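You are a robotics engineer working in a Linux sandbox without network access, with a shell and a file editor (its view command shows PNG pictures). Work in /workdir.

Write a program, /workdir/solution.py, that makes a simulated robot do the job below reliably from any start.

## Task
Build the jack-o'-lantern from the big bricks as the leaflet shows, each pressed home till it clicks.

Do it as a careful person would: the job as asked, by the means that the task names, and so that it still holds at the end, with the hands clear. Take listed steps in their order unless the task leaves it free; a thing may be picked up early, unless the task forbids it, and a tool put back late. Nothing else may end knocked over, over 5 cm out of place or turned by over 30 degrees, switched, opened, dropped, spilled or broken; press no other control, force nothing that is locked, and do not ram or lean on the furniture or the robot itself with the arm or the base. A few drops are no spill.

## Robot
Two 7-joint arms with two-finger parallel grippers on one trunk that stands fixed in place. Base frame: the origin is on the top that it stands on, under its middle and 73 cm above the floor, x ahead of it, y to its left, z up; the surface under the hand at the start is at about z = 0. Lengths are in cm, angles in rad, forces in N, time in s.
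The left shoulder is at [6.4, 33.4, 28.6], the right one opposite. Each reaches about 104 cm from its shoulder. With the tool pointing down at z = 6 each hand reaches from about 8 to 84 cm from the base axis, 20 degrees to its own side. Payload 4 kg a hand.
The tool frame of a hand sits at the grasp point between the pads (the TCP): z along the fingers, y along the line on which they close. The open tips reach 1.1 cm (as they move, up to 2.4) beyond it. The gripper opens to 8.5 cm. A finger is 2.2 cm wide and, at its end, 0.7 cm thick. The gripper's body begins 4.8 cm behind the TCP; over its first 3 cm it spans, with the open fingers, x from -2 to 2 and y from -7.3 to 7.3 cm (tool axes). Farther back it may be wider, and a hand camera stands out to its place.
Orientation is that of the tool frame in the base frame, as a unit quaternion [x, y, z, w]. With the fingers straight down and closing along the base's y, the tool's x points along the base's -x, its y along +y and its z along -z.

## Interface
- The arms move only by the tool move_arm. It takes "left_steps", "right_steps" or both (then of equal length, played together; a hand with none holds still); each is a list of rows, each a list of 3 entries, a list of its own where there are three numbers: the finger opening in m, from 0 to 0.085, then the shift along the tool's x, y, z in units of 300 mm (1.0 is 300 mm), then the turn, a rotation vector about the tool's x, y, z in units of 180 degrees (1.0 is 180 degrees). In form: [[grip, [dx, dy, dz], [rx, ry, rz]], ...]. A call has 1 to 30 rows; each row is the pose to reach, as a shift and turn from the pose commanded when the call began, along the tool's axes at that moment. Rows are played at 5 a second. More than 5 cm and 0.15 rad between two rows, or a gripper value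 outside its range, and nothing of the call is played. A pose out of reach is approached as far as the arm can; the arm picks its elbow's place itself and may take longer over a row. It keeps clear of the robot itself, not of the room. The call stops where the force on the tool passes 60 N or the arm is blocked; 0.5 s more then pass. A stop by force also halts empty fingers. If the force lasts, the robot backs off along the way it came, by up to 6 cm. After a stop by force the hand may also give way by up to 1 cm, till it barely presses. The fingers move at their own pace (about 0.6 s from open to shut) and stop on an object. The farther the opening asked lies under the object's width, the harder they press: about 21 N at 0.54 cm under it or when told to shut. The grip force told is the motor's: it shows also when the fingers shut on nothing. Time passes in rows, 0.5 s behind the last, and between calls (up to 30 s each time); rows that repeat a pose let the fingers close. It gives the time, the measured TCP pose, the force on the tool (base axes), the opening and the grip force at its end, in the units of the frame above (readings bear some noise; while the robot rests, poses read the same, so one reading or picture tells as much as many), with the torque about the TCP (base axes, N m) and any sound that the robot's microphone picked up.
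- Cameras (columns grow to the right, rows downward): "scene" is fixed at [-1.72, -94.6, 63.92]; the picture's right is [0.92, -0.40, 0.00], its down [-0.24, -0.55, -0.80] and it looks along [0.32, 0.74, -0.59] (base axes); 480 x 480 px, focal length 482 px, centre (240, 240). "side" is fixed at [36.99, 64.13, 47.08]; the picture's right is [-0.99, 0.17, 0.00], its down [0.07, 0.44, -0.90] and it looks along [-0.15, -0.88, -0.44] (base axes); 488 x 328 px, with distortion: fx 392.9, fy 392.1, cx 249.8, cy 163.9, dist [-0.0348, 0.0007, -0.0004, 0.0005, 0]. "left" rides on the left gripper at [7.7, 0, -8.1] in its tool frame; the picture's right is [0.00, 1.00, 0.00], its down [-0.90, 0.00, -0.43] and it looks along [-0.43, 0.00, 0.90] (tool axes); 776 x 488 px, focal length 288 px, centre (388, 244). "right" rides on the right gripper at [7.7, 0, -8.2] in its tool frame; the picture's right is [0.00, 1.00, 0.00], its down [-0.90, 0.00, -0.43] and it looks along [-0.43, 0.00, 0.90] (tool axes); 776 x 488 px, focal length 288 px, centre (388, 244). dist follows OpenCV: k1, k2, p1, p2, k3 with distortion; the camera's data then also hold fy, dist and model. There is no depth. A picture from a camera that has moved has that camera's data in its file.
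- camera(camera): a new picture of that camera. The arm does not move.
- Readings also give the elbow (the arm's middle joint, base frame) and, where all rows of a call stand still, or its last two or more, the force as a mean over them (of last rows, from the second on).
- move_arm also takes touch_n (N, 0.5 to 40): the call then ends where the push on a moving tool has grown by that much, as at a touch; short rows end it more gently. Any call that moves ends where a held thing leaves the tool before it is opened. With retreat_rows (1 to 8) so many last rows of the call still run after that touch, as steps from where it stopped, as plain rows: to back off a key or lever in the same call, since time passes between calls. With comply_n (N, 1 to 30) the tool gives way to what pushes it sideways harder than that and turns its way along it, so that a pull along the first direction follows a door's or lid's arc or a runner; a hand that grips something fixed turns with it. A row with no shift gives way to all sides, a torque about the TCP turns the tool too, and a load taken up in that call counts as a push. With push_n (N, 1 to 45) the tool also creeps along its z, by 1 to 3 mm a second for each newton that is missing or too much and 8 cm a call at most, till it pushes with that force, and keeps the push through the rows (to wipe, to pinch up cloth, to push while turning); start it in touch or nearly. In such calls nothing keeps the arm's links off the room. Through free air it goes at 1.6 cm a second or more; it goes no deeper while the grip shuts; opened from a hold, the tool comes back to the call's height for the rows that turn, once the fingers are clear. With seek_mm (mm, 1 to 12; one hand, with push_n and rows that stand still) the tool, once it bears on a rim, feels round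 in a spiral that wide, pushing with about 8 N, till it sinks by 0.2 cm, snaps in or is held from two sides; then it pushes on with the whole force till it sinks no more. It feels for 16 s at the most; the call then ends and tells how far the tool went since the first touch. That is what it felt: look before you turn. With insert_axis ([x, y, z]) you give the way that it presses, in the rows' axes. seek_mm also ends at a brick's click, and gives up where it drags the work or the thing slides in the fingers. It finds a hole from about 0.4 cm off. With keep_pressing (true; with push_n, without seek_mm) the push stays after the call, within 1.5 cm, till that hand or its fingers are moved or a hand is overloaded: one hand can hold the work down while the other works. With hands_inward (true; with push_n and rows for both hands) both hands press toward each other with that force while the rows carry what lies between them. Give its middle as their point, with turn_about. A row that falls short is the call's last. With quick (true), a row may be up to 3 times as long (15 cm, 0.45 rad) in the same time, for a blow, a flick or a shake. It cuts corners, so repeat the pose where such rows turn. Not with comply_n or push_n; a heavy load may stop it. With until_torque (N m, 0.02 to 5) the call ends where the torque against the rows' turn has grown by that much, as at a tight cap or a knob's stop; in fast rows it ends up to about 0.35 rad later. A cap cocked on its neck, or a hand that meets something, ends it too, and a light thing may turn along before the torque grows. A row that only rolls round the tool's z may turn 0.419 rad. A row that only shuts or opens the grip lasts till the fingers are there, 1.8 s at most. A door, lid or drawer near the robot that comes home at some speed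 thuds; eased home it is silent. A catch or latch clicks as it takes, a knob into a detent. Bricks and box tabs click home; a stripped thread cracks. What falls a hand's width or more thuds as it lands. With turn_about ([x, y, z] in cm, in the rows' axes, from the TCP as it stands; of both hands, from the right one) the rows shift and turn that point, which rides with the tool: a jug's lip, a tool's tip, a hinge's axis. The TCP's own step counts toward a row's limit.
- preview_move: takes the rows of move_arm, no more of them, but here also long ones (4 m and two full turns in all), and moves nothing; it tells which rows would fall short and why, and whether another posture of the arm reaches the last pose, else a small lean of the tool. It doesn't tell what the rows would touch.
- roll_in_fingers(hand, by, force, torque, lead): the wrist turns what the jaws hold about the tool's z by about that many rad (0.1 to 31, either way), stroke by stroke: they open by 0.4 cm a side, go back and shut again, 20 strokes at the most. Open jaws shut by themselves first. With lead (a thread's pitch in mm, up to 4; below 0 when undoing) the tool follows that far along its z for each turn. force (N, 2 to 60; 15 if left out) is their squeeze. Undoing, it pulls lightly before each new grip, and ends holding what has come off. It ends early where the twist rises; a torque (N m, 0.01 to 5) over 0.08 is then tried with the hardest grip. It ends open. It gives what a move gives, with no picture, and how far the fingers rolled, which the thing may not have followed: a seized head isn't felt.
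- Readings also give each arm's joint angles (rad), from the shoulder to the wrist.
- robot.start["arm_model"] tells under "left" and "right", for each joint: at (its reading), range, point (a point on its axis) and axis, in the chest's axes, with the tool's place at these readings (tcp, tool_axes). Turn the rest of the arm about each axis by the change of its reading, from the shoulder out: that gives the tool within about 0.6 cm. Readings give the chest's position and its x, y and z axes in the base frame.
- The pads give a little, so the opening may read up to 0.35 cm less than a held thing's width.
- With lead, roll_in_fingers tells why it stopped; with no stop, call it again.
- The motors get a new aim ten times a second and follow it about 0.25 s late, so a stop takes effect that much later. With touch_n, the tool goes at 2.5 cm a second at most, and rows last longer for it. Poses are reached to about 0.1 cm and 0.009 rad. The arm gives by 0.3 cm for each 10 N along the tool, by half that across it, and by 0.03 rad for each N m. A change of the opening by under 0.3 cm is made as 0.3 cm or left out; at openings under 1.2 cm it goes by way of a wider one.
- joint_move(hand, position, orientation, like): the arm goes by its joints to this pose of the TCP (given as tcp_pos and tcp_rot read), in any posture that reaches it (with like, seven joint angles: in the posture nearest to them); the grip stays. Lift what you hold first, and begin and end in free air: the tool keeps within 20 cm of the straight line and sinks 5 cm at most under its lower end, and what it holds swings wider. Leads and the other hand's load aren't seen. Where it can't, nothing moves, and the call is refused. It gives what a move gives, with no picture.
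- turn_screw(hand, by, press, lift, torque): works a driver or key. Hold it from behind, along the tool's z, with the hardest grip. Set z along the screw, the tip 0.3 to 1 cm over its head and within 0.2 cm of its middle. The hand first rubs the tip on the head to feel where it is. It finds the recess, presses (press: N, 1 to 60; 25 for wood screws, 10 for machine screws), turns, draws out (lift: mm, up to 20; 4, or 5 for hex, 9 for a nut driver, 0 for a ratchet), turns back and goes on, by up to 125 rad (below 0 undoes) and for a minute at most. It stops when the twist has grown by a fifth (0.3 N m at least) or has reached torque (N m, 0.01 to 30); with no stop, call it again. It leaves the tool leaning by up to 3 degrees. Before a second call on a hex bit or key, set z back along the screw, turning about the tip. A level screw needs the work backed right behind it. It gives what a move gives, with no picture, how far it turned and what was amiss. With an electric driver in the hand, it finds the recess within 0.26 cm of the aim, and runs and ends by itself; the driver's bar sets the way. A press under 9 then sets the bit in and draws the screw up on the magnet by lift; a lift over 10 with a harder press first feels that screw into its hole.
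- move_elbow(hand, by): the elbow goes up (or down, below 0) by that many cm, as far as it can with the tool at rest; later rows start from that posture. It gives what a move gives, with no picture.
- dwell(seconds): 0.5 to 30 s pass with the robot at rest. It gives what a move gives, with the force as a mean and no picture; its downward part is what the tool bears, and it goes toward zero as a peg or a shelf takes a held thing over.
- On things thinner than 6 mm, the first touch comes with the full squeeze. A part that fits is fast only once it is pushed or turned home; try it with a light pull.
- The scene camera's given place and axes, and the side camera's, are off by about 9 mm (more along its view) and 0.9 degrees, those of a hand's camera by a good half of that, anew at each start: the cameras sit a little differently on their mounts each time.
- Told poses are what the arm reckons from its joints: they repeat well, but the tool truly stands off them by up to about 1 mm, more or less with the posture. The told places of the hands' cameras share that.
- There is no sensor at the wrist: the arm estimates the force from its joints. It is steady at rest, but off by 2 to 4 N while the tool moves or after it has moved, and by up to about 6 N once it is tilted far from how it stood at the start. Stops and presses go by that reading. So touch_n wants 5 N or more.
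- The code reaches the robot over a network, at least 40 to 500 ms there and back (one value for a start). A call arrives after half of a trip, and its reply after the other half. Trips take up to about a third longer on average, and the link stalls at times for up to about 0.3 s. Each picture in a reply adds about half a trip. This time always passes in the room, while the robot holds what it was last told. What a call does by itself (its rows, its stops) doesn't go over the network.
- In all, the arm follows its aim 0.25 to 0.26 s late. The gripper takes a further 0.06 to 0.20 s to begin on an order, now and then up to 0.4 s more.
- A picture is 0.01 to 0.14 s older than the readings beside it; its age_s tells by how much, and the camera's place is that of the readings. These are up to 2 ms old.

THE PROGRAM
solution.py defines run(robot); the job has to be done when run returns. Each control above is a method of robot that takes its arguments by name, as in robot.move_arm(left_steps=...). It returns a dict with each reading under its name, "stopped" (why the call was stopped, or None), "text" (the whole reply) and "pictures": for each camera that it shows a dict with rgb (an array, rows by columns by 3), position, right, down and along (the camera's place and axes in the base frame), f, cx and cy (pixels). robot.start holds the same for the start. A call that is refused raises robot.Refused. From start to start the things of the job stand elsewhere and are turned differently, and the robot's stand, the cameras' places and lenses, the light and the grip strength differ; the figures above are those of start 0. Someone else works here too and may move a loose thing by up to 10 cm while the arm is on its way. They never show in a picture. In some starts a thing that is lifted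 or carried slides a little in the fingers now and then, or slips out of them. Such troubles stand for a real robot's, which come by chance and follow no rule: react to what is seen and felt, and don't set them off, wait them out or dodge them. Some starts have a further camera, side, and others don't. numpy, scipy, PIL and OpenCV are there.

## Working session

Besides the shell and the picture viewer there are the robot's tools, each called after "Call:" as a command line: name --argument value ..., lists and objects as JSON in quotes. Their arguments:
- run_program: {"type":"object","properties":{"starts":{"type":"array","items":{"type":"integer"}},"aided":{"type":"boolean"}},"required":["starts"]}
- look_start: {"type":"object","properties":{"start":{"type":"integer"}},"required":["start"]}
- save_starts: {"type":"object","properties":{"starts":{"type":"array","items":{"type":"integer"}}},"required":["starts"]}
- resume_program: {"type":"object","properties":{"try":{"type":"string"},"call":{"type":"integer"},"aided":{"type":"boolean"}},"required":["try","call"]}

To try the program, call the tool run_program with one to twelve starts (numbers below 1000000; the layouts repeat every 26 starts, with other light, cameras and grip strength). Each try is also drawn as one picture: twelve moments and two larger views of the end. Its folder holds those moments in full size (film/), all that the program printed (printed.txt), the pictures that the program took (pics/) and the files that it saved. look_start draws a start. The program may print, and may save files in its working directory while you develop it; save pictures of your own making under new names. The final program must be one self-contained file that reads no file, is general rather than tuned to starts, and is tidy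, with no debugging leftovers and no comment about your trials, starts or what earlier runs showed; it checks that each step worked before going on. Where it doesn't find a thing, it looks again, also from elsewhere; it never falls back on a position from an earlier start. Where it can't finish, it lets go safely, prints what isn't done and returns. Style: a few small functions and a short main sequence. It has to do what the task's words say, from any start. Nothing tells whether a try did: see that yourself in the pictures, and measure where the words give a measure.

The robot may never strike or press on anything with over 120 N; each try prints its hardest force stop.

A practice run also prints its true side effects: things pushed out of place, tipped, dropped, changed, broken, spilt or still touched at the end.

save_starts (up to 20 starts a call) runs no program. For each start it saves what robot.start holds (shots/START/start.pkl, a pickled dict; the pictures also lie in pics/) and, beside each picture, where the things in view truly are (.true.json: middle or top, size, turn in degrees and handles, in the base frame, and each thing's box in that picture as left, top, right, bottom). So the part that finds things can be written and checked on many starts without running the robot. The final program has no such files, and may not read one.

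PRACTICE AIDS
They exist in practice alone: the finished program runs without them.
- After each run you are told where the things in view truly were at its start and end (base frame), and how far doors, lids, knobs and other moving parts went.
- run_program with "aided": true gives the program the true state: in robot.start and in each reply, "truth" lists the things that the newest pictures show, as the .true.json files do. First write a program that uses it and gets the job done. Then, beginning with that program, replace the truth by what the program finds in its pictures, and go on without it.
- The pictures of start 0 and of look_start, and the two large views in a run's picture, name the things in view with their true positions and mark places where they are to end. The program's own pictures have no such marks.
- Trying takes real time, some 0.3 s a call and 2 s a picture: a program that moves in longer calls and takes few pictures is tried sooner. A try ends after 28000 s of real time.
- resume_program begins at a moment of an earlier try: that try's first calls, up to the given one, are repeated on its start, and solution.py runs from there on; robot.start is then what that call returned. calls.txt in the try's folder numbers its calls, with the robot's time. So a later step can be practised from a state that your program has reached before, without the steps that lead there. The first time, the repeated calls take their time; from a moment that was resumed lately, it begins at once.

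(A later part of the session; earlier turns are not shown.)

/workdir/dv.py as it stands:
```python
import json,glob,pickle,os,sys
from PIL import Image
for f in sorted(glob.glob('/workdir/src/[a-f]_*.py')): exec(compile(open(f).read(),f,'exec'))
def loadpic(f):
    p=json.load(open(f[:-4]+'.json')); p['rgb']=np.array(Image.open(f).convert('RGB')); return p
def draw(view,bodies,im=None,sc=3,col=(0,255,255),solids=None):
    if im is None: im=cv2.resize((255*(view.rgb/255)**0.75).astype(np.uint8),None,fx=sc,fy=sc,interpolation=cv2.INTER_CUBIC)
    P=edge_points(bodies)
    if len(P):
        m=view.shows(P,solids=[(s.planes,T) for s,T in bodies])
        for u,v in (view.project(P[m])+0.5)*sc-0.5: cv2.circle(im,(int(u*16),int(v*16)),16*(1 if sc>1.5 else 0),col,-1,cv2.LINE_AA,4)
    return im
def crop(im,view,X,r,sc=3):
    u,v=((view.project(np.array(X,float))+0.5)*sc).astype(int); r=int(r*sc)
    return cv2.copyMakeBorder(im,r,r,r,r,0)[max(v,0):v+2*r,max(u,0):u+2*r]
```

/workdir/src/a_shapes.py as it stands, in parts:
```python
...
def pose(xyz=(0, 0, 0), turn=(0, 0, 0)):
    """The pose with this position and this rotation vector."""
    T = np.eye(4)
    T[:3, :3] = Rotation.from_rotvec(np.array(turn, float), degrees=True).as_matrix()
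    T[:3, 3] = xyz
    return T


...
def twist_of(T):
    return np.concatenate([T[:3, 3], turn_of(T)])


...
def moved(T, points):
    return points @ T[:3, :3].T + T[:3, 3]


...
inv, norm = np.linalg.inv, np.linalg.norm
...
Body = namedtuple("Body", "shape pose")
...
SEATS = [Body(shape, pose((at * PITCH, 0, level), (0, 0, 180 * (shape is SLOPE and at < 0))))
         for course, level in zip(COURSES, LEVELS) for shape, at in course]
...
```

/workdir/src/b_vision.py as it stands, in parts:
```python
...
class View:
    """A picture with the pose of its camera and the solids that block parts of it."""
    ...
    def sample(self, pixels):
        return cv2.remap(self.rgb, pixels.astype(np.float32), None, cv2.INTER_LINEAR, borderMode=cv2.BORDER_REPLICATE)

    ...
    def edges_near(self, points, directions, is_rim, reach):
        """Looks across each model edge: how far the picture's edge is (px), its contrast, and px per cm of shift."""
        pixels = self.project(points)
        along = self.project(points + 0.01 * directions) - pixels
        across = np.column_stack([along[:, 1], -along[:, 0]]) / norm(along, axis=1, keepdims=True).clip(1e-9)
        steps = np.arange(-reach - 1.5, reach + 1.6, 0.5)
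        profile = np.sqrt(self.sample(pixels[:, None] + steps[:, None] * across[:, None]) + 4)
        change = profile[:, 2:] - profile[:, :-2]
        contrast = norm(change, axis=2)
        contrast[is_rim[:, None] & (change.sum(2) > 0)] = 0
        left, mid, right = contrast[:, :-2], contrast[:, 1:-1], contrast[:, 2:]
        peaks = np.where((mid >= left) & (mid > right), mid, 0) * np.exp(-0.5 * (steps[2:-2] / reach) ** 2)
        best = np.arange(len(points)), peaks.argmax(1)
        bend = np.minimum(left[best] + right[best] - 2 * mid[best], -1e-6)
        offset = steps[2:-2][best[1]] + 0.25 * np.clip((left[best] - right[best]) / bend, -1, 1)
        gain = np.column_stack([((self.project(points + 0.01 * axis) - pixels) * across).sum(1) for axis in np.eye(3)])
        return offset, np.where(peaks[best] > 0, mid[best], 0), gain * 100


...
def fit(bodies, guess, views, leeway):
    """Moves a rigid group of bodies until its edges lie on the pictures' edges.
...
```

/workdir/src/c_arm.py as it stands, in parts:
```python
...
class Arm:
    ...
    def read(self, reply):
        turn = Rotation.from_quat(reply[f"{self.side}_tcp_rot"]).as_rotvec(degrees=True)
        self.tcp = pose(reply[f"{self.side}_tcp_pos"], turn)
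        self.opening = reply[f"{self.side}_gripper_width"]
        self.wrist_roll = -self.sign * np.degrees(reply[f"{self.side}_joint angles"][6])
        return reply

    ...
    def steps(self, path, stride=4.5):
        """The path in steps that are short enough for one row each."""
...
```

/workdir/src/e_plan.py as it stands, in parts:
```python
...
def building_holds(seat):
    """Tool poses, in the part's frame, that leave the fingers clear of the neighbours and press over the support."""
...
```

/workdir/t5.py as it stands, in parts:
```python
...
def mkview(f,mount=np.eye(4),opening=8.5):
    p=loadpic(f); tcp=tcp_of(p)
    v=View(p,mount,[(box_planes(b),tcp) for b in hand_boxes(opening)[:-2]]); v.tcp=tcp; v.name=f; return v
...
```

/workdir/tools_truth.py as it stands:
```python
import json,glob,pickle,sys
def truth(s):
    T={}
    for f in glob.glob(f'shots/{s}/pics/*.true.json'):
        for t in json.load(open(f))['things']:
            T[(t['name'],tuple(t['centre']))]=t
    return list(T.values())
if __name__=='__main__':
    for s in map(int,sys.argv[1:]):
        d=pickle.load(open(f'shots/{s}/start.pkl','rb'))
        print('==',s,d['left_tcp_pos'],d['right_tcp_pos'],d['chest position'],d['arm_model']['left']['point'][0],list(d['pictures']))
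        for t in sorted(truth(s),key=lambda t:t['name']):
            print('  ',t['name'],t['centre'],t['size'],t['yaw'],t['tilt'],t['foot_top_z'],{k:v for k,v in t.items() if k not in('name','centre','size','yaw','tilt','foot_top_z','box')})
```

```bash
cd /workdir && grep -v '^left_\|^right_' runs/013_start0/printed.txt | cut -c1-130
```

```text
mount [-0.27  0.4  -0.21  0.14 -0.32  0.22] 6 rms 0.38 level -0.0
mount [-0.26  0.4  -0.22  0.14 -0.32  0.22] 6 rms 0.38 level -0.0
mount [ 0.48 -0.27 -0.55  0.42 -0.47  0.06] 6 rms 0.31 level -0.4
mount [ 0.45 -0.28 -0.56  0.4  -0.38 -0.02] 6 rms 0.32 level -0.5
take orange 2x3 [ 21.1 -16.5   1.9] left  tilt 0
  hold [-0.1   0.05 -0.09 -0.26  1.15 -0.13] 0.91 107 3.15
  hold [ 0.16 -0.02  0.21 -0.13 -1.56  0.08] 0.89 104 3.15
  site [ 0.1  -0.05  0.07 -0.19  0.37  0.03] 0.95 426
  hold [ 0.01  0.03  0.05 -0.09  0.46 -0.01] 0.85 100 3.15
  site [ 0.    0.01  0.11 -0.16  0.32  0.03] 0.94 402
  off [-0.01 -0.02 -0.07 -0.07 -0.13 -0.37]
  push 8 [ 0.08 -0.05 -0.42  0.01 -0.05 -0.2 ] [0.8, -0.5, 8.1] None False
  push 14 [ 0.08 -0.04 -0.38  0.09  0.03 -0.2 ] [-0.1, 2.0, 14.2] None False
  push 20 [ 0.12 -0.07 -0.1   0.09  0.03 -0.2 ] [-0.9, 3.1, 16.8] None True
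take orange 2x3 [ 41.5 -49.2   1.8] right  tilt 0
  hold [-0.1   0.01 -0.03  0.03  0.51 -0.12] 0.95 112 3.15
  hold [ 0.13  0.08  0.19 -0.01 -0.86  0.15] 0.82 95 3.15
  site [-0.14  0.1   0.01 -0.12  0.22  0.08] 0.94 381
  hold [-0.03  0.02 -0.   -0.01 -0.15  0.01] 0.84 98 3.15
  site [-0.04 -0.02  0.03 -0.14  0.26  0.05] 0.97 340
  off [ 0.02 -0.07 -0.03  0.23  0.19 -0.01]
  push 8 [-0.02 -0.02 -0.39  0.23  0.19 -0.01] [-0.5, 0.3, 8.0] None False
  push 14 [-0.01 -0.02 -0.35  0.4   0.03 -0.01] [-1.2, -0.2, 14.5] None False
  push 20 [-0.03 -0.02 -0.06  0.31  0.11 -0.01] [-1.2, -0.6, 18.2] None True
take black 2x4 [45.2 -3.3  1.8] left  tilt 0
  hold [-0.05  0.02 -0.01 -0.02  0.99 -0.12] 0.92 132 3.15
  hold [-0.03  0.05 -0.07  0.03  0.01 -0.03] 0.81 117 3.15
  site [ 0.14 -0.05  0.04 -0.11  0.23 -0.07] 0.91 418
  hold [ 0.09  0.02  0.15 -0.17 -0.65  0.15] 0.77 110 3.15
  site [-0.02  0.01  0.06 -0.17  0.4   0.06] 0.85 358
  off [ 0.01 -0.05 -0.01  0.01  0.38 -0.3 ]
  push 8 [ 0.04 -0.04 -0.35  0.01  0.38 -0.3 ] [0.8, 1.4, 6.2] None False
  push 14 [ 0.09 -0.05 -0.32  0.09  0.46 -0.22] [0.9, 4.0, 13.4] None False
  push 20 [ 0.15 -0.09 -0.27  0.09  0.63 -0.3 ] [-0.8, 5.1, 18.5] None False
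  push 28 [ 0.24 -0.08  0.31  0.17  0.87 -0.14] [-1.1, 5.4, 22.2] None True
take orange 2x2 [ 47.7 -51.2   1.8] right  tilt 0
  hold [ 0.18 -0.07 -0.14  0.11 -0.91 -0.02] 0.92 80 3.15
  hold [-0.1   0.04  0.18 -0.02  0.39  0.  ] 0.9 79 3.15
  site [ 0.14  0.04  0.05  0.02 -0.03  0.18] 0.82 347
  hold [-0.08  0.06  0.11 -0.15  0.42 -0.11] 0.88 79 3.15
  site [-0.02  0.02  0.07 -0.11  0.01 -0.05] 0.91 300
  off [-0.02  0.06  0.04  0.02  0.14  0.11]
  push 8 [ 0.01  0.1  -0.52  0.19 -0.02  0.11] [0.2, 0.5, 10.7] None False
  push 14 [ 0.02  0.1  -0.48  0.1   0.22  0.11] [-0.5, 2.3, 12.3] None False
  push 20 [0.04 0.1  0.08 0.02 0.14 0.11] [-0.2, 1.5, 7.2] None False
  push 28 [ 0.05  0.11  0.72 -0.06  0.38  0.11] [-1.2, 1.0, 14.6] None False
  push 36 [ 0.07  0.1   1.44 -0.14  0.13  0.11] [-1.0, -0.2, 15.6] None False
  seek [-0.08 -0.11  1.96 -0.21 -0.27 -1.51] clock: 304.0
take orange 2x2 [ 44.9 -37.    1.8] right  tilt 0
  hold [ 0.13  0.01 -0.08  0.04 -1.   -0.  ] 0.94 83 3.15
  hold [-0.13 -0.    0.16 -0.01  1.03 -0.09] 0.88 81 3.15
  site [ 0.03 -0.03 -0.03 -0.08 -0.23  0.16] 0.39 259
  touched early
  hold [ 0.01 -0.02  0.03 -0.    0.31 -0.04] 0.88 80 3.15
  site [ 0.14 -0.01 -0.04 -0.03 -0.17  0.04] 0.38 206
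  off [-0.08  0.02 -0.53  0.03  0.27 -0.  ]
  push 8 [-0.1   0.02 -1.17  0.03  0.27 -0.  ] [1.5, -1.5, 9.3] None False
  push 14 [-0.1   0.02 -1.15  0.03  0.27 -0.  ] [0.4, -2.2, 13.9] None False
  push 20 [-0.04 -0.08 -0.38  0.28  0.19 -0.  ] [1.2, 0.2, 1.8] None False
  push 28 [-0.16  0.01  0.39  0.04 -0.06 -0.  ] [0.6, -2.1, 18.6] None False
  push 36 [-0.07 -0.04  1.4   0.2   0.11 -0.  ] [-1.8, 0.7, 20.1] None False
  seek [-0.14  0.25  1.46  0.04 -0.22  0.48] clock: 348.8
take yellow 2x2 [ 46.7 -30.7   1.9] right  tilt 0
  hold [-0.12 -0.03 -0.1   0.08 -0.06  0.11] 0.87 79 3.15
  hold [ 0.11  0.14  0.21 -0.15 -0.87 -0.05] 0.93 84 3.15
  site [-0.08  0.33  0.01 -0.15  0.01 -0.65] 0.86 476
  hold [ 0.03 -0.02  0.03  0.12  0.18 -0.  ] 0.88 79 3.15
  site [-0.04 -0.01 -0.05 -0.13 -0.21  0.02] 0.72 405
  off [ 0.03  0.02 -0.07 -0.05 -0.36 -0.01]
  push 8 [-0.01  0.01 -0.59  0.03 -0.28 -0.01] [-1.1, -0.2, 7.1] None False
  push 14 [-0.02  0.   -0.54  0.03 -0.28 -0.01] [-2.4, 0.4, 12.8] None False
  push 20 [-0.01 -0.05 -0.14  0.19 -0.27  0.15] [-0.9, -2.3, 16.6] None False
  push 28 [-0.01 -0.05  0.16  0.19 -0.27 -0.01] [-1.6, -1.0, 25.9] None True
take orange 2x3 [ 27.1 -50.7   1.9] right  tilt 0
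  hold [-0.08  0.07 -0.1  -0.01  1.19 -0.13] 0.88 103 3.15
  hold [ 0.09  0.05  0.21  0.1  -1.25  0.16] 0.9 103 3.15
  site [-0.01  0.04  0.04 -0.18  0.06 -0.23] 0.86 601
  hold [ 0.02 -0.04  0.    0.02 -0.16 -0.03] 0.72 83 3.15
  site [-0.02 -0.01  0.05 -0.21  0.02  0.03] 0.87 504
  off [-0.03 -0.03  0.03  0.24  0.15 -0.16]
  push 8 [ 0.   -0.03 -0.21  0.16  0.23 -0.16] [-0.7, 1.3, 4.4] None False
  push 14 [-0.01 -0.05 -0.06  0.08  0.15  0.  ] [-2.3, 0.5, 15.8] None True
take orange 2x3 [ 20.  -48.5   1.8] right move tilt 30
  hold [ 0.05 -0.07 -0.01  0.04 -0.39 -0.19] 0.88 101 3.15
  set down [ 32.07 -52.37   0.91] False
take orange 2x3 [ 32.2 -52.5   1.9] right  tilt 0
  hold [-0.12  0.06 -0.09 -0.07  0.97 -0.2 ] 0.94 110 3.15
  hold [ 0.07  0.03  0.21 -0.07 -0.74  0.19] 0.93 108 3.15
  site [-0.06  0.05  0.04 -0.08  0.09 -0.09] 0.81 356
  hold [-0.02 -0.02 -0.04 -0.    0.04  0.03] 0.91 105 3.15
  site [ 0.   -0.01  0.03 -0.14  0.11 -0.05] 0.85 339
  off [-0.04  0.01  0.02  0.16 -0.15 -0.07]
  push 8 [-0.02  0.   -0.29  0.08 -0.4  -0.15] [-0.9, 0.5, 6.6] None False
  push 14 [-0.03 -0.01 -0.28  0.08 -0.24 -0.15] [-1.7, 0.6, 12.1] None False
  push 20 [-0.04 -0.01 -0.12  0.08 -0.4  -0.15] [-2.5, 0.7, 17.7] None False
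  push 28 [-0.04  0.    0.23  0.08 -0.24 -0.07] [-3.6, 2.0, 24.6] None False
  push 36 [ 0.02 -0.04  1.49  0.16 -0.32 -0.07] [-2.0, 0.8, 19.0] None False
  seek [-0.33 -0.03  1.57 -0.   -0.32  0.98] clock: 473.4
take orange 2x2 [ 19.8 -54.6   1.8] right move tilt 15
  hold [ 0.09  0.11 -0.05  0.65  0.2   0.01] 0.96 85 3.15
  set down [ 24.1  -60.41   0.91] False
take orange 2x2 [ 24.1 -60.5   1.8] right  tilt 0
  hold [-0.18  0.06 -0.23 -0.15  0.22 -0.03] 0.91 82 3.15
  hold [ 0.16  0.04  0.18 -0.06 -1.11  0.07] 0.89 80 3.15
  site [-0.29  0.11  0.03 -0.18 -0.13 -1.52] 0.87 533
  hold [ 0.    0.    0.02  0.05 -0.13  0.13] 0.91 82 3.15
  site [-0.    0.01  0.03 -0.17 -0.13 -0.01] 0.86 510
  off [-0.01  0.03  0.07 -0.33  0.08 -0.53]
  push 8 [-0.05  0.   -0.22 -0.25  0.   -0.53] [-2.2, 1.0, 10.2] None False
  push 14 [-0.04  0.   -0.02 -0.33  0.08 -0.53] [-2.4, 1.4, 10.1] None False
  push 20 [-0.05 -0.01  0.03 -0.25  0.   -0.53] [-3.7, 0.5, 18.7] None True
take black 2x2 [32.9 -6.3  1.8] right  tilt 0
  hold [-0.03  0.07 -0.14 -0.09  0.23 -0.15] 0.91 83 3.15
  hold [-0.04  0.04  0.04  0.   -0.37  0.08] 0.81 73 3.15
  site [-0.01 -0.02  0.06 -0.17 -0.11  0.13] 0.89 580
  hold [ 0.01 -0.03  0.04  0.13 -0.07  0.02] 0.64 58 3.15
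  site [-0.02 -0.03  0.06 -0.18 -0.08 -0.  ] 0.9 520
  off [ 0.01 -0.02 -0.    0.31  0.53  0.3 ]
  push 8 [ 0.   -0.06 -0.19  0.3   0.37  0.38] [-1.1, -0.3, 8.2] None False
  push 14 [-0.   -0.02 -0.    0.3   0.37  0.13] [-0.8, 0.8, 9.1] None False
  push 20 [-0.01 -0.07  0.18  0.39  0.29  0.3 ] [-1.9, 0.1, 20.0] None True
take black 2x2 [23.6 -1.4  1.8] left  tilt 0
  hold [-0.09  0.05 -0.1  -0.14  0.1   0.09] 0.8 73 3.15
  hold [ 0.04  0.05  0.09 -0.1  -0.41 -0.05] 0.8 72 3.15
  site [ 0.23  0.06  0.07 -0.18 -0.23 -0.41] 0.78 410
  hold [-0.03  0.01  0.01 -0.1  -0.02 -0.03] 0.79 71 3.15
  site [-0.01  0.01  0.11 -0.21 -0.26 -0.03] 0.82 446
  off [ 0.   -0.02 -0.03 -0.05 -0.17 -0.04]
  push 8 [ 0.05 -0.01 -0.38 -0.05 -0.17 -0.04] [0.1, 0.3, 4.3] None False
  push 14 [ 0.06 -0.05 -0.26 -0.05 -0.01 -0.04] [-2.0, 3.5, 12.8] None True
take orange 2x1 [30.4  5.7  1.8] left  tilt 0
  hold [-0.2   0.1  -0.17 -0.14  0.8   0.03] 0.94 63 3.15
  hold [-0.08 -0.03  0.04  0.11 -0.34 -0.01] 0.92 58 3.15
  site [ 0.14 -0.01  0.07 -0.17 -0.04 -0.03] 0.84 548
  hold [ 0.11  0.04  0.04 -0.16 -1.06 -0.02] 0.71 45 3.15
  site [-0.01  0.03  0.07 -0.18 -0.02 -0.03] 0.8 432
  off [ 0.03 -0.01 -0.03 -0.01 -0.07  0.21]
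  push 8 [ 0.05 -0.09 -0.05  0.07  0.33  0.21] [-1.2, 2.9, 5.5] None False
  push 14 [ 0.11 -0.11  0.18  0.08  0.66  0.38] [-0.8, 3.9, 13.9] None False
  push 20 [ 0.15 -0.17  0.29  0.24  0.66  0.21] [0.0, 4.6, 16.8] None False
  push 28 [ 0.18 -0.19  0.61  0.16  0.74  0.21] [-2.5, 6.9, 22.8] None True
take orange 2x1 [18.3 -1.6  1.9] left  tilt 0
  hold [-0.18  0.03 -0.06  0.02 -0.51  0.03] 0.9 57 3.15
  hold [ 0.1   0.05  0.08 -0.02 -1.05  0.06] 0.8 49 3.15
  site [ 0.44  0.14  0.09 -0.08  0.17 -0.46] 0.74 452
  hold [0.   0.01 0.11 0.01 0.38 0.01] 0.72 44 3.15
  site [-0.    0.    0.12 -0.1   0.16 -0.01] 0.69 350
  off [-0.06  0.04 -0.07  0.17  0.13  0.14]
  push 8 [0.07 0.02 0.04 0.26 0.21 0.14] [1.0, -0.3, 6.1] None False
  push 14 [0.07 0.01 0.17 0.26 0.37 0.14] [0.5, 0.8, 11.4] None False
  push 20 [0.12 0.   0.24 0.34 0.61 0.14] [-1.4, 3.6, 18.6] None True
take orange 2x4 [46.4 13.1  1.9] left  tilt 0
  hold [-0.08  0.11 -0.   -0.17  1.11  0.07] 0.93 132 3.15
  hold [ 0.19 -0.01  0.21 -0.12 -1.43 -0.01] 0.89 127 3.15
  site [-0.03 -0.04 -0.03 -0.11  0.81  0.02] 0.76 435
  touched early
  hold [-0.01 -0.03 -0.03  0.03  0.03  0.01] 0.88 126 3.15
  site [ 0.01  0.01 -0.02 -0.08  0.71  0.02] 0.73 394
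  off [ 0.01 -0.04 -0.32  0.22  0.26 -0.29]
  push 8 [ 0.03  0.02 -0.9   0.3   0.34 -0.29] [1.1, 1.9, 6.6] None False
  push 14 [ 0.   -0.01 -0.7   0.22  0.42 -0.29] [0.6, 4.1, 11.8] None False
  push 20 [ 0.2  -0.   -0.48  0.3   0.34 -0.13] [0.8, 1.4, 15.7] None False
  push 28 [ 0.24 -0.   -0.3   0.22  0.59 -0.12] [-2.2, 6.0, 24.5] None False
  push 36 [ 0.3  -0.    0.7   0.47  0.66 -0.13] [-1.6, 3.9, 19.9] None False
  seek [ 0.25 -0.31  0.76  0.45  0.02 -0.61] clock: 699.4
take orange slope [20.7 -8.9  1.9] left  tilt 0
  hold [ 0.22  0.04 -0.23  0.12  1.6  -0.01] 0.81 70 3.15
  hold [-0.15 -0.09  0.06  0.09  0.74  0.11] 0.81 71 3.15
  site [-0.    0.34  0.05 -0.04  1.24  0.09] 0.73 478
  hold [-0.13 -0.01  0.17  0.15 -0.13 -0.1 ] 0.64 56 3.15
  site [ 0.01 -0.01  0.05 -0.12  0.35 -0.03] 0.61 364
  off [ 0.02 -0.04 -0.09 -0.12 -0.36  0.19]
  push 8 [-0.06 -0.01 -0.26 -0.04 -0.28  0.19] [0.1, 2.6, 4.5] None True
take orange slope [34.2 11.8  1.9] right  tilt 0
  hold [ 0.02 -0.07 -0.15  0.28  3.35 -0.1 ] 0.66 57 3.15
  hold [-0.08  0.12 -0.02 -0.28  1.04 -0.09] 0.67 59 3.15
  site [-0.09  0.06  0.05  0.13  0.08 -0.11] 0.71 374
  hold [-0.02 -0.04  0.14  0.03  0.13  0.09] 0.69 61 3.15
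  site [-0.01 -0.01  0.04  0.07  0.04 -0.04] 0.7 314
  off [-0.05 -0.01 -0.02  0.16 -0.05  0.35]
  push 8 [-0.1  -0.   -0.67  0.15 -0.05  0.19] [-1.0, -2.5, 8.7] None False
  push 14 [-0.11 -0.01 -0.6   0.15  0.11  0.19] [-2.0, -3.7, 13.4] None False
  push 20 [-0.1   0.01 -0.25  0.15  0.11  0.19] [-3.4, -3.9, 15.5] None False
  push 28 [-0.05  0.03  0.41  0.07 -0.14  0.28] [-3.2, -1.2, 14.3] None True
take green 2x3 plate [16.6  8.3  0.8] right  tilt 12
  hold [-0.07  0.02  0.03  0.22  0.03  0.12] 0.95 106 3.15
  hold [ 0.08  0.09  0.07 -0.   -0.25 -0.03] 0.94 103 3.15
  site [ 0.02  0.08  0.13 -0.04  1.17  0.04] 0.47 226
  hold [ 0.06 -0.02  0.03  0.06 -0.27 -0.01] 0.92 100 3.15
  site [ 0.21  0.01 -0.12 -0.25 -0.19 -0.05] 0.55 272
  off [-0.06  0.03 -0.16 -0.2   0.23 -0.22]
  push 8 [-0.05  0.03 -0.81 -0.2   0.23 -0.22] [0.4, 2.5, 4.9] None False
  push 14 [-0.05  0.03 -0.79 -0.2   0.23 -0.22] [-1.4, 1.9, 13.4] None False
  push 20 [-0.06  0.06 -0.56 -0.12 -0.02 -0.22] [-2.0, 1.6, 18.6] None False
  push 28 [-0.03  0.    0.05 -0.12 -0.02 -0.22] [-2.0, 1.6, 19.1] None False
  push 36 [-0.   -0.01  1.04  0.04 -0.02 -0.23] [-0.8, 1.4, 22.0] None False
  seek [ 0.26 -0.02  1.07  0.12  0.06 -0.39] clock: 811.1
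take brown 2x2 [ 18.9 -41.8   1.8] right move tilt 30
  hold [ 0.04  0.05 -0.05 -0.28  0.02 -0.08] 0.91 81 3.15
  set down [ 32.14 -52.35   0.9 ] False
take brown 2x2 [ 32.3 -52.4   1.8] right  tilt 0
  hold [ 0.07 -0.08 -0.07  0.03  0.01 -0.11] 0.9 81 3.15
  hold [-0.08  0.11  0.19 -0.18  1.43 -0.05] 0.81 74 3.15
  site [ 0.02  0.03 -0.04 -0.09 -0.73  0.03] 0.7 442
  touched early
  hold [ 0.03 -0.03 -0.01  0.03 -0.48  0.13] 0.86 78 3.15
  site [-0.02  0.    0.03 -0.02 -0.09  0.06] 0.7 435
  off [ 0.03  0.02 -0.31 -0.4  -0.08  0.14]
  push 8 [ 0.02  0.02 -0.96 -0.4  -0.08  0.14] [-2.3, 2.8, 8.2] None False
  push 14 [ 0.01  0.03 -0.95 -0.4  -0.08  0.14] [-3.4, 1.8, 13.7] None False
  push 20 [-0.01  0.02 -0.86 -0.4  -0.08  0.14] [-4.6, 1.4, 18.9] None True
take brown tile [ 42.1 -56.4   1.2] right  tilt 0
  hold [ 0.11 -0.02 -0.05  0.02 -0.45 -0.2 ] 0.9 46 3.15
  hold [-0.06  0.02  0.12  0.02  0.98 -0.11] 0.83 43 3.15
  site [ 0.04 -0.   -0.04 -0.11 -0.85 -0.06] 0.67 463
  touched early
  hold [-0.03 -0.    0.05  0.01  0.21 -0.05] 0.94 49 3.15
  site [-0.04  0.03  0.02 -0.19 -0.47  0.02] 0.7 467
  off [ 0.08  0.04 -0.67 -0.02  0.16  0.11]
  push 8 [ 0.04  0.03 -1.31 -0.02  0.16  0.11] [-0.7, 0.9, 7.5] None False
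  push 14 [ 0.06  0.04 -1.32 -0.02  0.16  0.11] [-2.4, 0.2, 15.2] None False
  push 20 [ 0.02  0.1  -1.25 -0.18 -0.    0.11] [-2.3, 0.2, 17.8] None False
  push 28 [ 0.07  0.05 -0.7  -0.1  -0.08  0.27] [-3.0, -1.2, 22.2] None False
  push 36 [ 0.06  0.07 -0.66  0.22 -0.09  0.11] [-5.9, 0.0, 35.7] None False
  seek [-0.39  0.05 -0.19 -4.47  0.77 -0.41] clock: 899.9
```

View /workdir/runs/013_start0/film.png

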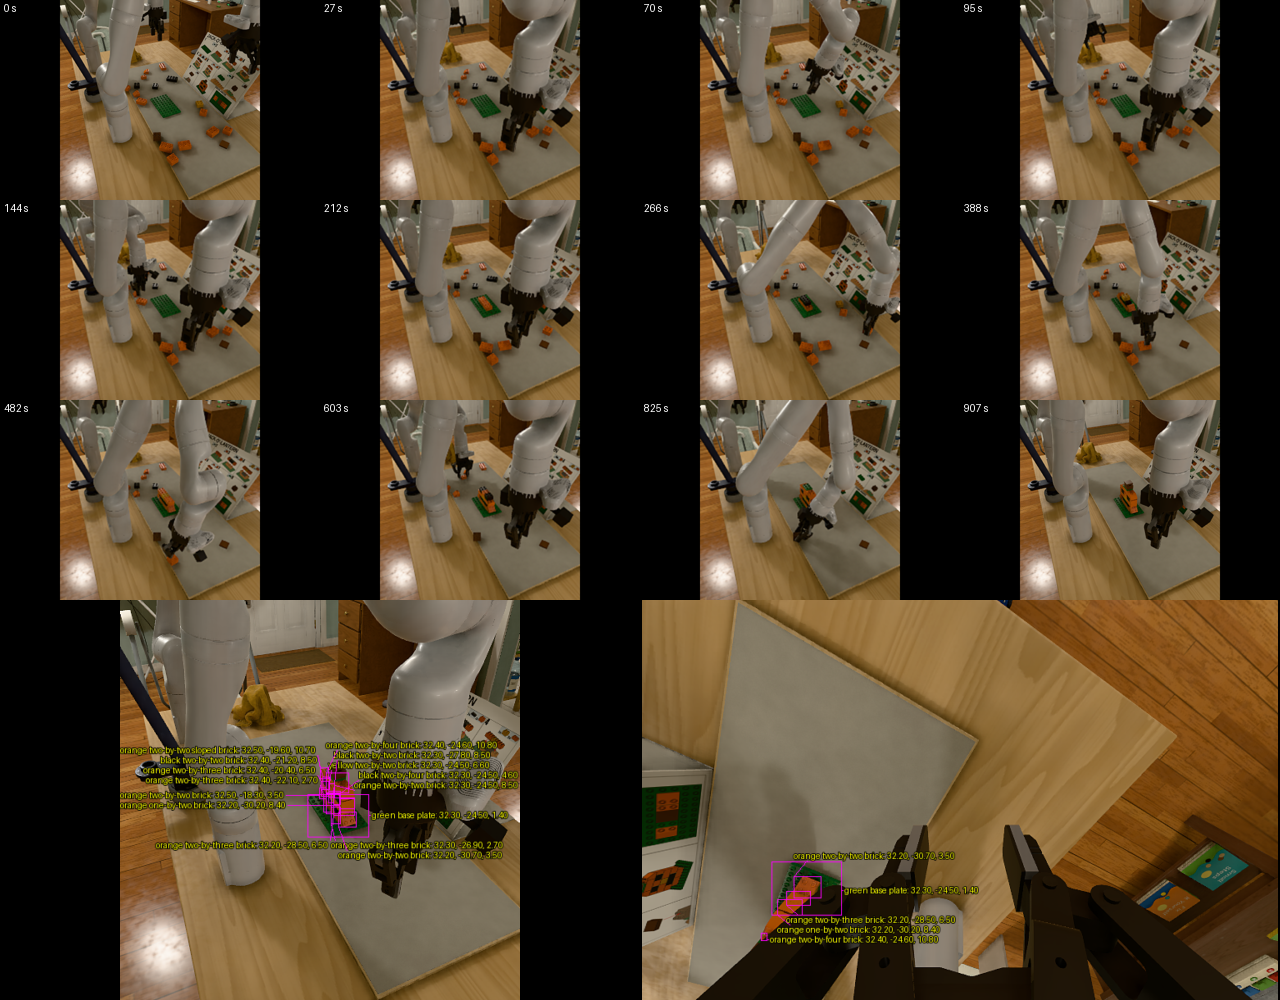

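```bash
cd /workdir && awk '{print $1,$2,$4}' runs/013_start0/calls.txt | sed -n '60,175p' | tr '\n' ';'; echo; ls runs/013_start0/pics/*.png | sed -n '26,60p' | xargs -n1 basename | tr '\n' ' '
```

```text
60 149.5 move_arm;61 150.7 move_arm;62 151.6 move_arm;63 152.1 camera;64 154.6 move_arm;65 154.9 camera;66 156.0 move_arm;67 158.6 move_arm;68 158.8 camera;69 160.2 move_arm;70 161.5 move_arm;71 162.8 move_arm;72 164.2 move_arm;73 165.8 move_arm;74 166.7 move_arm;75 167.7 move_arm;76 175.1 move_arm;77 177.3 move_arm;78 181.2 move_arm;79 181.4 camera;80 183.8 move_arm;81 187.5 move_arm;82 188.7 move_arm;83 189.8 move_arm;84 190.0 camera;85 194.2 move_arm;86 194.4 camera;87 195.6 move_arm;88 198.3 move_arm;89 198.6 camera;90 199.9 move_arm;91 201.2 move_arm;92 202.6 move_arm;93 203.9 move_arm;94 205.6 move_arm;95 206.7 move_arm;96 207.7 move_arm;97 212.0 move_arm;98 218.6 move_arm;99 218.8 camera;100 220.4 move_arm;101 223.9 move_arm;102 225.3 move_arm;103 226.2 move_arm;104 226.5 camera;105 229.5 move_arm;106 229.7 camera;107 230.9 move_arm;108 233.4 move_arm;109 233.7 camera;110 235.1 move_arm;111 236.4 move_arm;112 237.8 move_arm;113 239.1 move_arm;114 240.4 move_arm;115 242.4 move_arm;116 243.4 move_arm;117 244.3 move_arm;118 251.6 move_arm;119 253.5 move_arm;120 255.7 move_arm;121 259.8 move_arm;122 260.0 camera;123 261.8 move_arm;124 265.6 move_arm;125 266.9 move_arm;126 268.6 move_arm;127 268.9 camera;128 274.4 move_arm;129 274.7 camera;130 275.8 move_arm;131 278.7 move_arm;132 279.0 camera;133 280.3 move_arm;134 281.7 move_arm;135 283.0 move_arm;136 284.4 move_arm;137 285.7 move_arm;138 287.1 move_arm;139 304.0 move_arm;140 305.6 move_arm;141 306.5 move_arm;142 309.3 move_arm;143 309.6 camera;144 311.4 move_arm;145 314.9 move_arm;146 316.1 move_arm;147 317.0 move_arm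;148 317.3 camera;149 320.0 move_arm;150 320.3 camera;151 321.5 move_arm;152 323.6 move_arm;153 323.8 camera;154 325.1 move_arm;155 326.5 move_arm;156 327.8 move_arm;157 329.2 move_arm;158 330.5 move_arm;159 331.9 move_arm;160 348.8 move_arm;161 350.4 move_arm;162 351.4 move_arm;163 353.6 move_arm;164 353.8 camera;165 355.3 move_arm;166 359.0 move_arm;167 360.2 move_arm;168 361.1 move_arm;169 361.4 camera;170 367.1 move_arm;171 367.4 camera;172 368.6 move_arm;173 371.4 move_arm;174 371.6 camera;175 373.0 move_arm;
073_left.png 076_left.png 082_left.png 084_left.png 087_left.png 100_right.png 106_right.png 108_right.png 112_right.png 123_left.png 129_left.png 131_left.png 134_left.png 149_right.png 155_right.png 157_right.png 160_right.png 173_right.png 178_right.png 180_right.png 184_right.png 196_right.png 201_right.png 203_right.png 207_right.png 217_right.png 223_right.png 225_right.png 228_right.png 237_right.png 242_right.png 249_right.png 254_right.png 256_right.png 259_right.png 
```

```bash
cd /workdir && cat > cropm.py <<'EOF'
import sys
from PIL import Image,ImageDraw
out=sys.argv[1]; cols=int(sys.argv[2]); sc=float(sys.argv[3]); box=tuple(map(int,sys.argv[4].split(','))); fs=sys.argv[5:]
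w=int((box[2]-box[0])*sc); h=int((box[3]-box[1])*sc)
W=Image.new('RGB',(w*cols,h*((len(fs)+cols-1)//cols)))
for k,f in enumerate(fs):
    im=Image.open(f).convert('RGB').crop(box).resize((w,h),Image.BICUBIC).point(lambda v:int(255*(v/255)**0.75)); ImageDraw.Draw(im).text((3,3),'/'.join(f.split('/')[-3:]).replace('/pics',''),fill=(255,255,0)); W.paste(im,(w*(k%cols),h*(k//cols)))
W.save(out)
EOF
d=runs/013_start0/pics; python cropm.py tmp/a.png 3 1.7 258,150,518,400 $d/082_left.png $d/084_left.png $d/087_left.png $d/155_right.png $d/157_right.png $d/160_right.png $d/180_right.png $d/184_right.png $d/203_right.png
```

```text
(no output)
```

View /workdir/tmp/a.png

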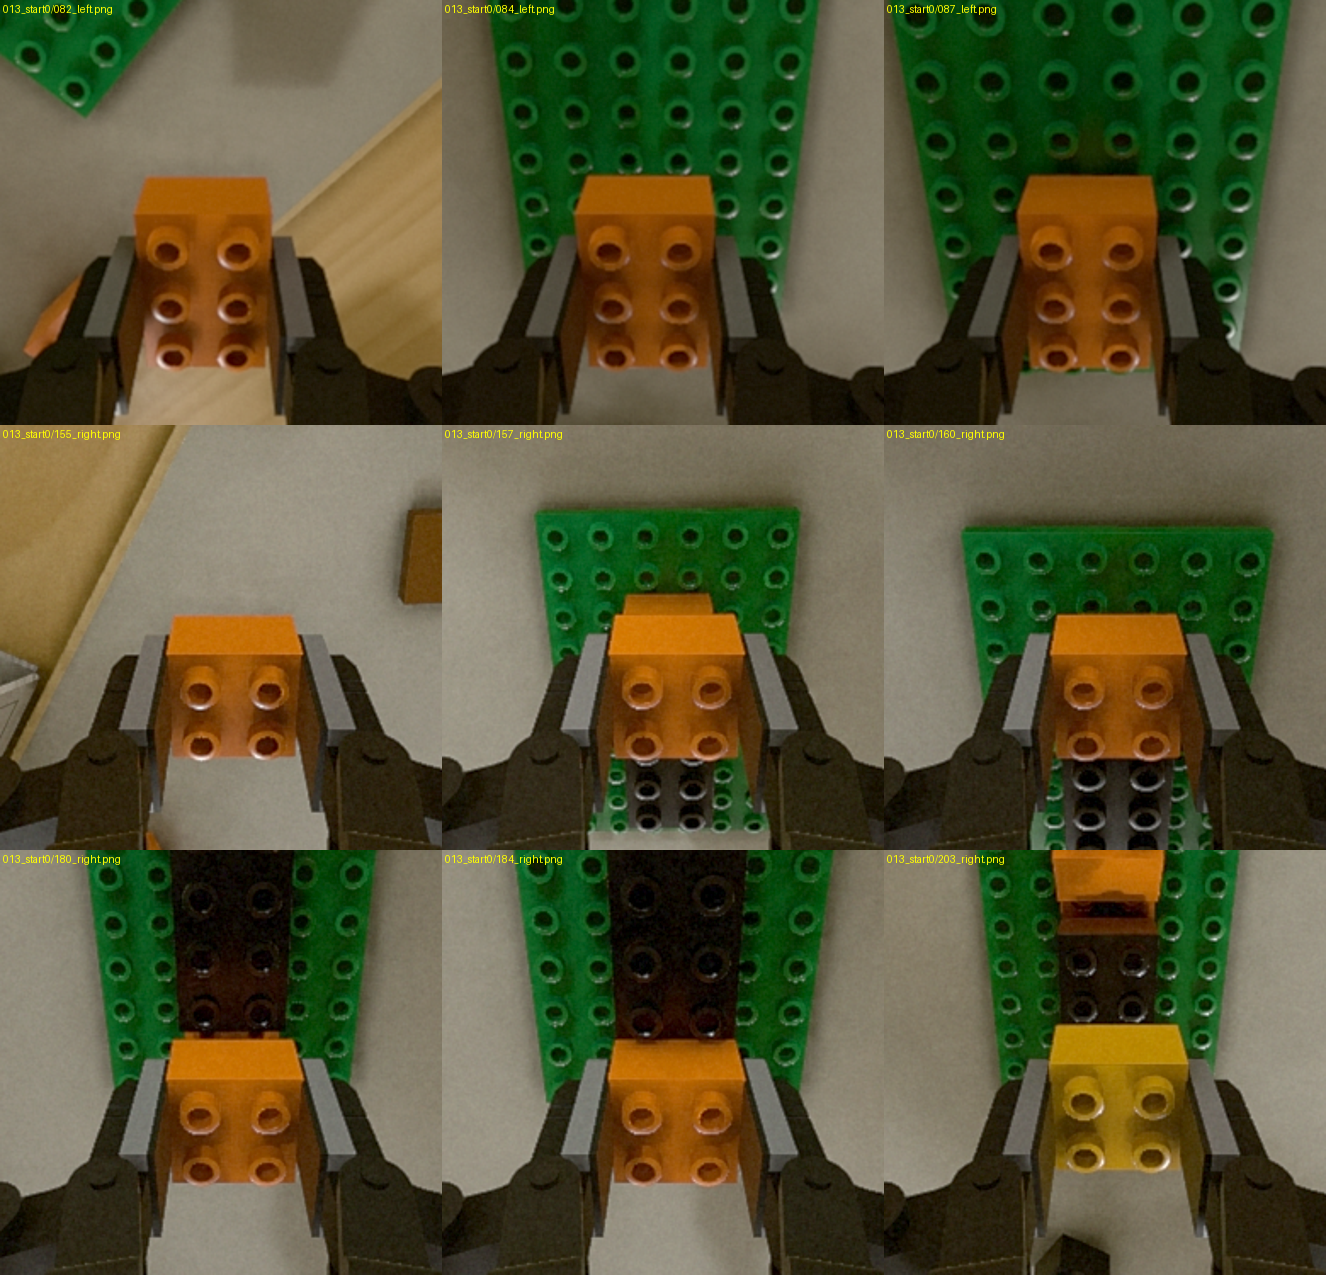

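```bash
cd /workdir && cat t5.py | head -30; cat runs/013_start0/pics/084_left.json; cat > t13.py <<'EOF'
import dv
from t5 import *
np.set_printoptions(suppress=True, linewidth=200)
d='runs/013_start0'
fs=[f for f in sorted(glob.glob(d+'/pics/*.png')) if '/000_' not in f]
print(len(fs))
print([f.split('/')[-1][:-4] for f in fs[22:]])
EOF
python t13.py
```

```text
from dv import *
import time
from tools_truth import truth
def tcp_of(p):
    v=View(p,np.eye(4)); cam=np.eye(4); cam[:3,:3]=np.array([[0,1,0],[-.9026,0,-.4305],[-.4305,0,.9026]]).T; cam[:3,3]=(7.7,0,-8.15)
    return v.told@inv(cam)
def mkview(f,mount=np.eye(4),opening=8.5):
    p=loadpic(f); tcp=tcp_of(p)
    v=View(p,mount,[(box_planes(b),tcp) for b in hand_boxes(opening)[:-2]]); v.tcp=tcp; v.name=f; return v
def views_of(s):
    return [mkview(f) for f in sorted(glob.glob(f'runs/008_start{s}/pics/*.png')) if '/000_' not in f]
if __name__=='__main__':
  for s in (0,3,8,13,14,15,20,22):
    V=[v for v in views_of(s) if v.tcp[2,3]>20]
    t=time.time(); m=find_mat(V); print(s,len(V),m.ravel(),m[1]-m[0],time.time()-t)
{"position": [31.14, -28.86, 15.96], "right": [-0.9996, -0.0277, -0.0031], "down": [-0.0265, 0.9097, 0.4145], "along": [-0.0086, 0.4144, -0.9101], "f": 288.1, "cx": 388.0, "cy": 244.0, "age_s": 0.034}104
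['076_left', '082_left', '084_left', '087_left', '100_right', '106_right', '108_right', '112_right', '123_left', '129_left', '131_left', '134_left', '149_right', '155_right', '157_right', '160_right', '173_right', '178_right', '180_right', '184_right', '196_right', '201_right', '203_right', '207_right', '217_right', '223_right', '225_right', '228_right', '237_right', '242_right', '249_right', '254_right', '256_right', '259_right', '272_right', '277_right', '283_right', '288_right', '291_right', '294_right', '303_right', '308_right', '311_right', '314_right', '325_left', '331_left', '333_left', '336_left', '344_left', '350_left', '352_left', '355_left', '365_left', '371_left', '373_left', '376_left', '385_left', '390_left', '393_left', '396_left', '409_left', '414_left', '416_left', '419_left', '430_right', '435_right', '437_right', '440_right', '450_right', '456_right', '459_right', '462_right', '473_right', '479_right', '485_right', '490_right', '492_right', '495_right', '504_right', '510_right', '512_right', '515_right']
```

```bash
cd /workdir && cat > t13.py <<'EOF'
import dv
from t5 import *
np.set_printoptions(suppress=True, linewidth=200)
d='runs/013_start0/pics/'
M={'right':pose((-0.26,0.4,-0.22),(0.14,-0.32,0.22)),'left':pose((0.45,-0.28,-0.56),(0.4,-0.38,-0.02))}
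T='082_left 084_left 087_left;106_right 108_right 112_right;129_left 131_left 134_left;155_right 157_right 160_right;178_right 180_right 184_right;201_right 203_right 207_right;223_right 225_right 228_right;254_right 256_right 259_right;288_right 291_right 294_right;308_right 311_right 314_right;331_left 333_left 336_left;350_left 352_left 355_left;371_left 373_left 376_left;390_left 393_left 396_left;414_left 416_left 419_left;435_right 437_right 440_right;456_right 459_right 462_right;490_right 492_right 495_right;510_right 512_right 515_right'
HELD=[]
for seat,t in zip(SEATS,T.split(';')):
    V=[mkview(d+n+'.png',M[n[4:]],3.15) for n in t.split()]
    hs=[inv(h) for c,h in building_holds(seat) if c==0]
    h=max(hs,key=lambda h:fit([Body(seat.shape,np.eye(4))],V[0].tcp@h,V[:1],(.3,.1,.3,.7,4,.7)).share)
    HELD.append((seat,V,h))
def table(lee=(.3,.1,.3,.7,4,.7),show=True):
    E=[]
    for seat,V,h in HELD:
        R=[fit([Body(seat.shape,np.eye(4))],v.tcp@h,[v],lee) for v in V]
        e=np.array([twist_of(inv(v.tcp)@r.pose@inv(h)) for v,r in zip(V,R)])
        c=np.array([[*(moved(inv(v.tcp)@r.pose,np.zeros(3))-h[:3,3]),x[4]] for v,r,x in zip(V,R,e)])
        E.append(c)
        if show: print(f'{seat.shape.name:16}',*[f'{x.round(2)} {r.share:.2f}' for x,r in zip(c,R)])
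    E=np.array(E); D=E[:,1:]-E[:,:1]
    print('mean',E.mean((0,1)).round(3),'diff mean',D.mean((0,1)).round(3),'rms',np.sqrt((D**2).mean((0,1))).round(3))
if __name__=='__main__':
    table()
    src=open('src/b_vision.py').read()
    for g in (1,1.5,2.2):
        s=src.replace("profile = np.sqrt(self.sample(pixels[:, None] + steps[:, None] * across[:, None]) + 4)",
          f"raw = self.sample(pixels[:, None] + steps[:, None] * across[:, None]) + 4; mean = raw.mean((1,2),keepdims=True); profile = (raw/mean)**{g}*np.sqrt(mean)*0.5/{g}")
        ns=dict(dv.__dict__); exec(s,ns); View.edges_near=ns['View'].edges_near
        print(g); table(show=False)
EOF
python t13.py
```

```text
orange 2x3       [-0.21 -0.04  0.09 -1.23] 0.90 [ 0.04 -0.02 -0.12  0.36] 0.86 [ 0.03 -0.02 -0.14 -0.22] 0.85
orange 2x3       [-0.15 -0.02  0.05 -0.5 ] 0.96 [ 0.01 -0.02 -0.14  0.4 ] 0.83 [-0.01 -0.02 -0.12  0.32] 0.85
black 2x4        [-0.11 -0.04  0.04 -1.05] 0.90 [-0.08 -0.04 -0.   -0.77] 0.83 [-0.   -0.02 -0.08 -0.42] 0.78
orange 2x2       [-0.21 -0.01  0.15 -0.96] 0.91 [-0.04 -0.01 -0.03 -0.38] 0.90 [ 0.01 -0.02 -0.07 -0.04] 0.88
orange 2x2       [-0.15 -0.01  0.09 -0.94] 0.97 [-0.   -0.02 -0.05  0.24] 0.90 [ 0.01 -0.02 -0.06  0.32] 0.89
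yellow 2x2       [-0.15 -0.01  0.1   0.04] 0.87 [ 0.01 -0.02 -0.07  0.8 ] 0.93 [ 0.03 -0.02 -0.1   0.69] 0.87
orange 2x3       [-0.15 -0.02  0.1  -1.13] 0.90 [ 0.02 -0.02 -0.06  0.13] 0.89 [ 0.02 -0.02 -0.06  0.13] 0.72
orange 2x3       [-0.17 -0.02  0.1  -0.88] 0.94 [-0.04 -0.01 -0.06 -0.2 ] 0.92 [-0.06 -0.02 -0.04 -0.31] 0.91
orange 2x2       [-0.17 -0.01  0.21 -0.29] 0.92 [-0.   -0.02  0.05  0.73] 0.90 [ 0.01 -0.02  0.03  0.78] 0.90
black 2x2        [-0.09 -0.02  0.14 -0.26] 0.90 [-0.05 -0.02  0.11  0.13] 0.80 [-0.01 -0.02  0.07  0.5 ] 0.65
black 2x2        [-0.13 -0.04  0.11 -0.14] 0.78 [-0.08 -0.04  0.03  0.27] 0.82 [-0.08 -0.04  0.04  0.29] 0.77
orange 2x1       [-0.28 -0.03  0.14 -0.7 ] 0.94 [-0.28 -0.03  0.13 -0.73] 0.92 [-0.11 -0.04  0.01  1.15] 0.77
orange 2x1       [-0.24 -0.04  0.05  0.5 ] 0.90 [-0.08 -0.04 -0.11  1.3 ] 0.84 [-0.08 -0.04 -0.14  0.61] 0.82
orange 2x4       [-0.11 -0.04 -0.02 -1.08] 0.93 [ 0.09 -0.02 -0.19  0.28] 0.89 [ 0.07 -0.02 -0.18  0.09] 0.89
orange slope     [-0.22 -0.03  0.26  1.74] 0.73 [-0.02 -0.03  0.06  2.38] 0.80 [ 0.09 -0.02 -0.05  2.15] 0.65
orange slope     [-0.04 -0.01  0.16  3.32] 0.64 [ 0.07 -0.01  0.08  4.48] 0.71 [ 0.08 -0.01  0.07  4.37] 0.67
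green 2x3 plate  [-0.03 -0.02 -0.01 -0.61] 0.30 [ 0.09 -0.03 -0.18 -1.66] 0.32 [ 0.16 -0.03 -0.11  0.35] 0.49
brown 2x2        [-0.12 -0.02  0.08 -0.02] 0.89 [ 0.04 -0.02 -0.07  1.51] 0.82 [ 0.01 -0.01 -0.05  0.91] 0.85
brown tile       [-0.12 -0.01  0.07 -0.31] 0.90 [-0.02 -0.03 -0.04  0.72] 0.90 [-0.01 -0.04 -0.06  0.83] 0.94
mean [-0.053 -0.023  0.003  0.316] diff mean [ 0.146 -0.    -0.145  0.829] rms [0.158 0.01  0.157 0.971]
1
mean [-0.049 -0.024 -0.012  0.105] diff mean [ 0.072 -0.    -0.055  0.6  ] rms [0.084 0.01  0.079 1.189]
1.5
mean [-0.052 -0.025 -0.014 -0.032] diff mean [ 0.032  0.001 -0.008  0.52 ] rms [0.053 0.007 0.074 1.497]
2.2
mean [-0.058 -0.025 -0.008 -0.116] diff mean [-0.002 -0.001  0.022  0.31 ] rms [0.039 0.007 0.051 0.979]
```

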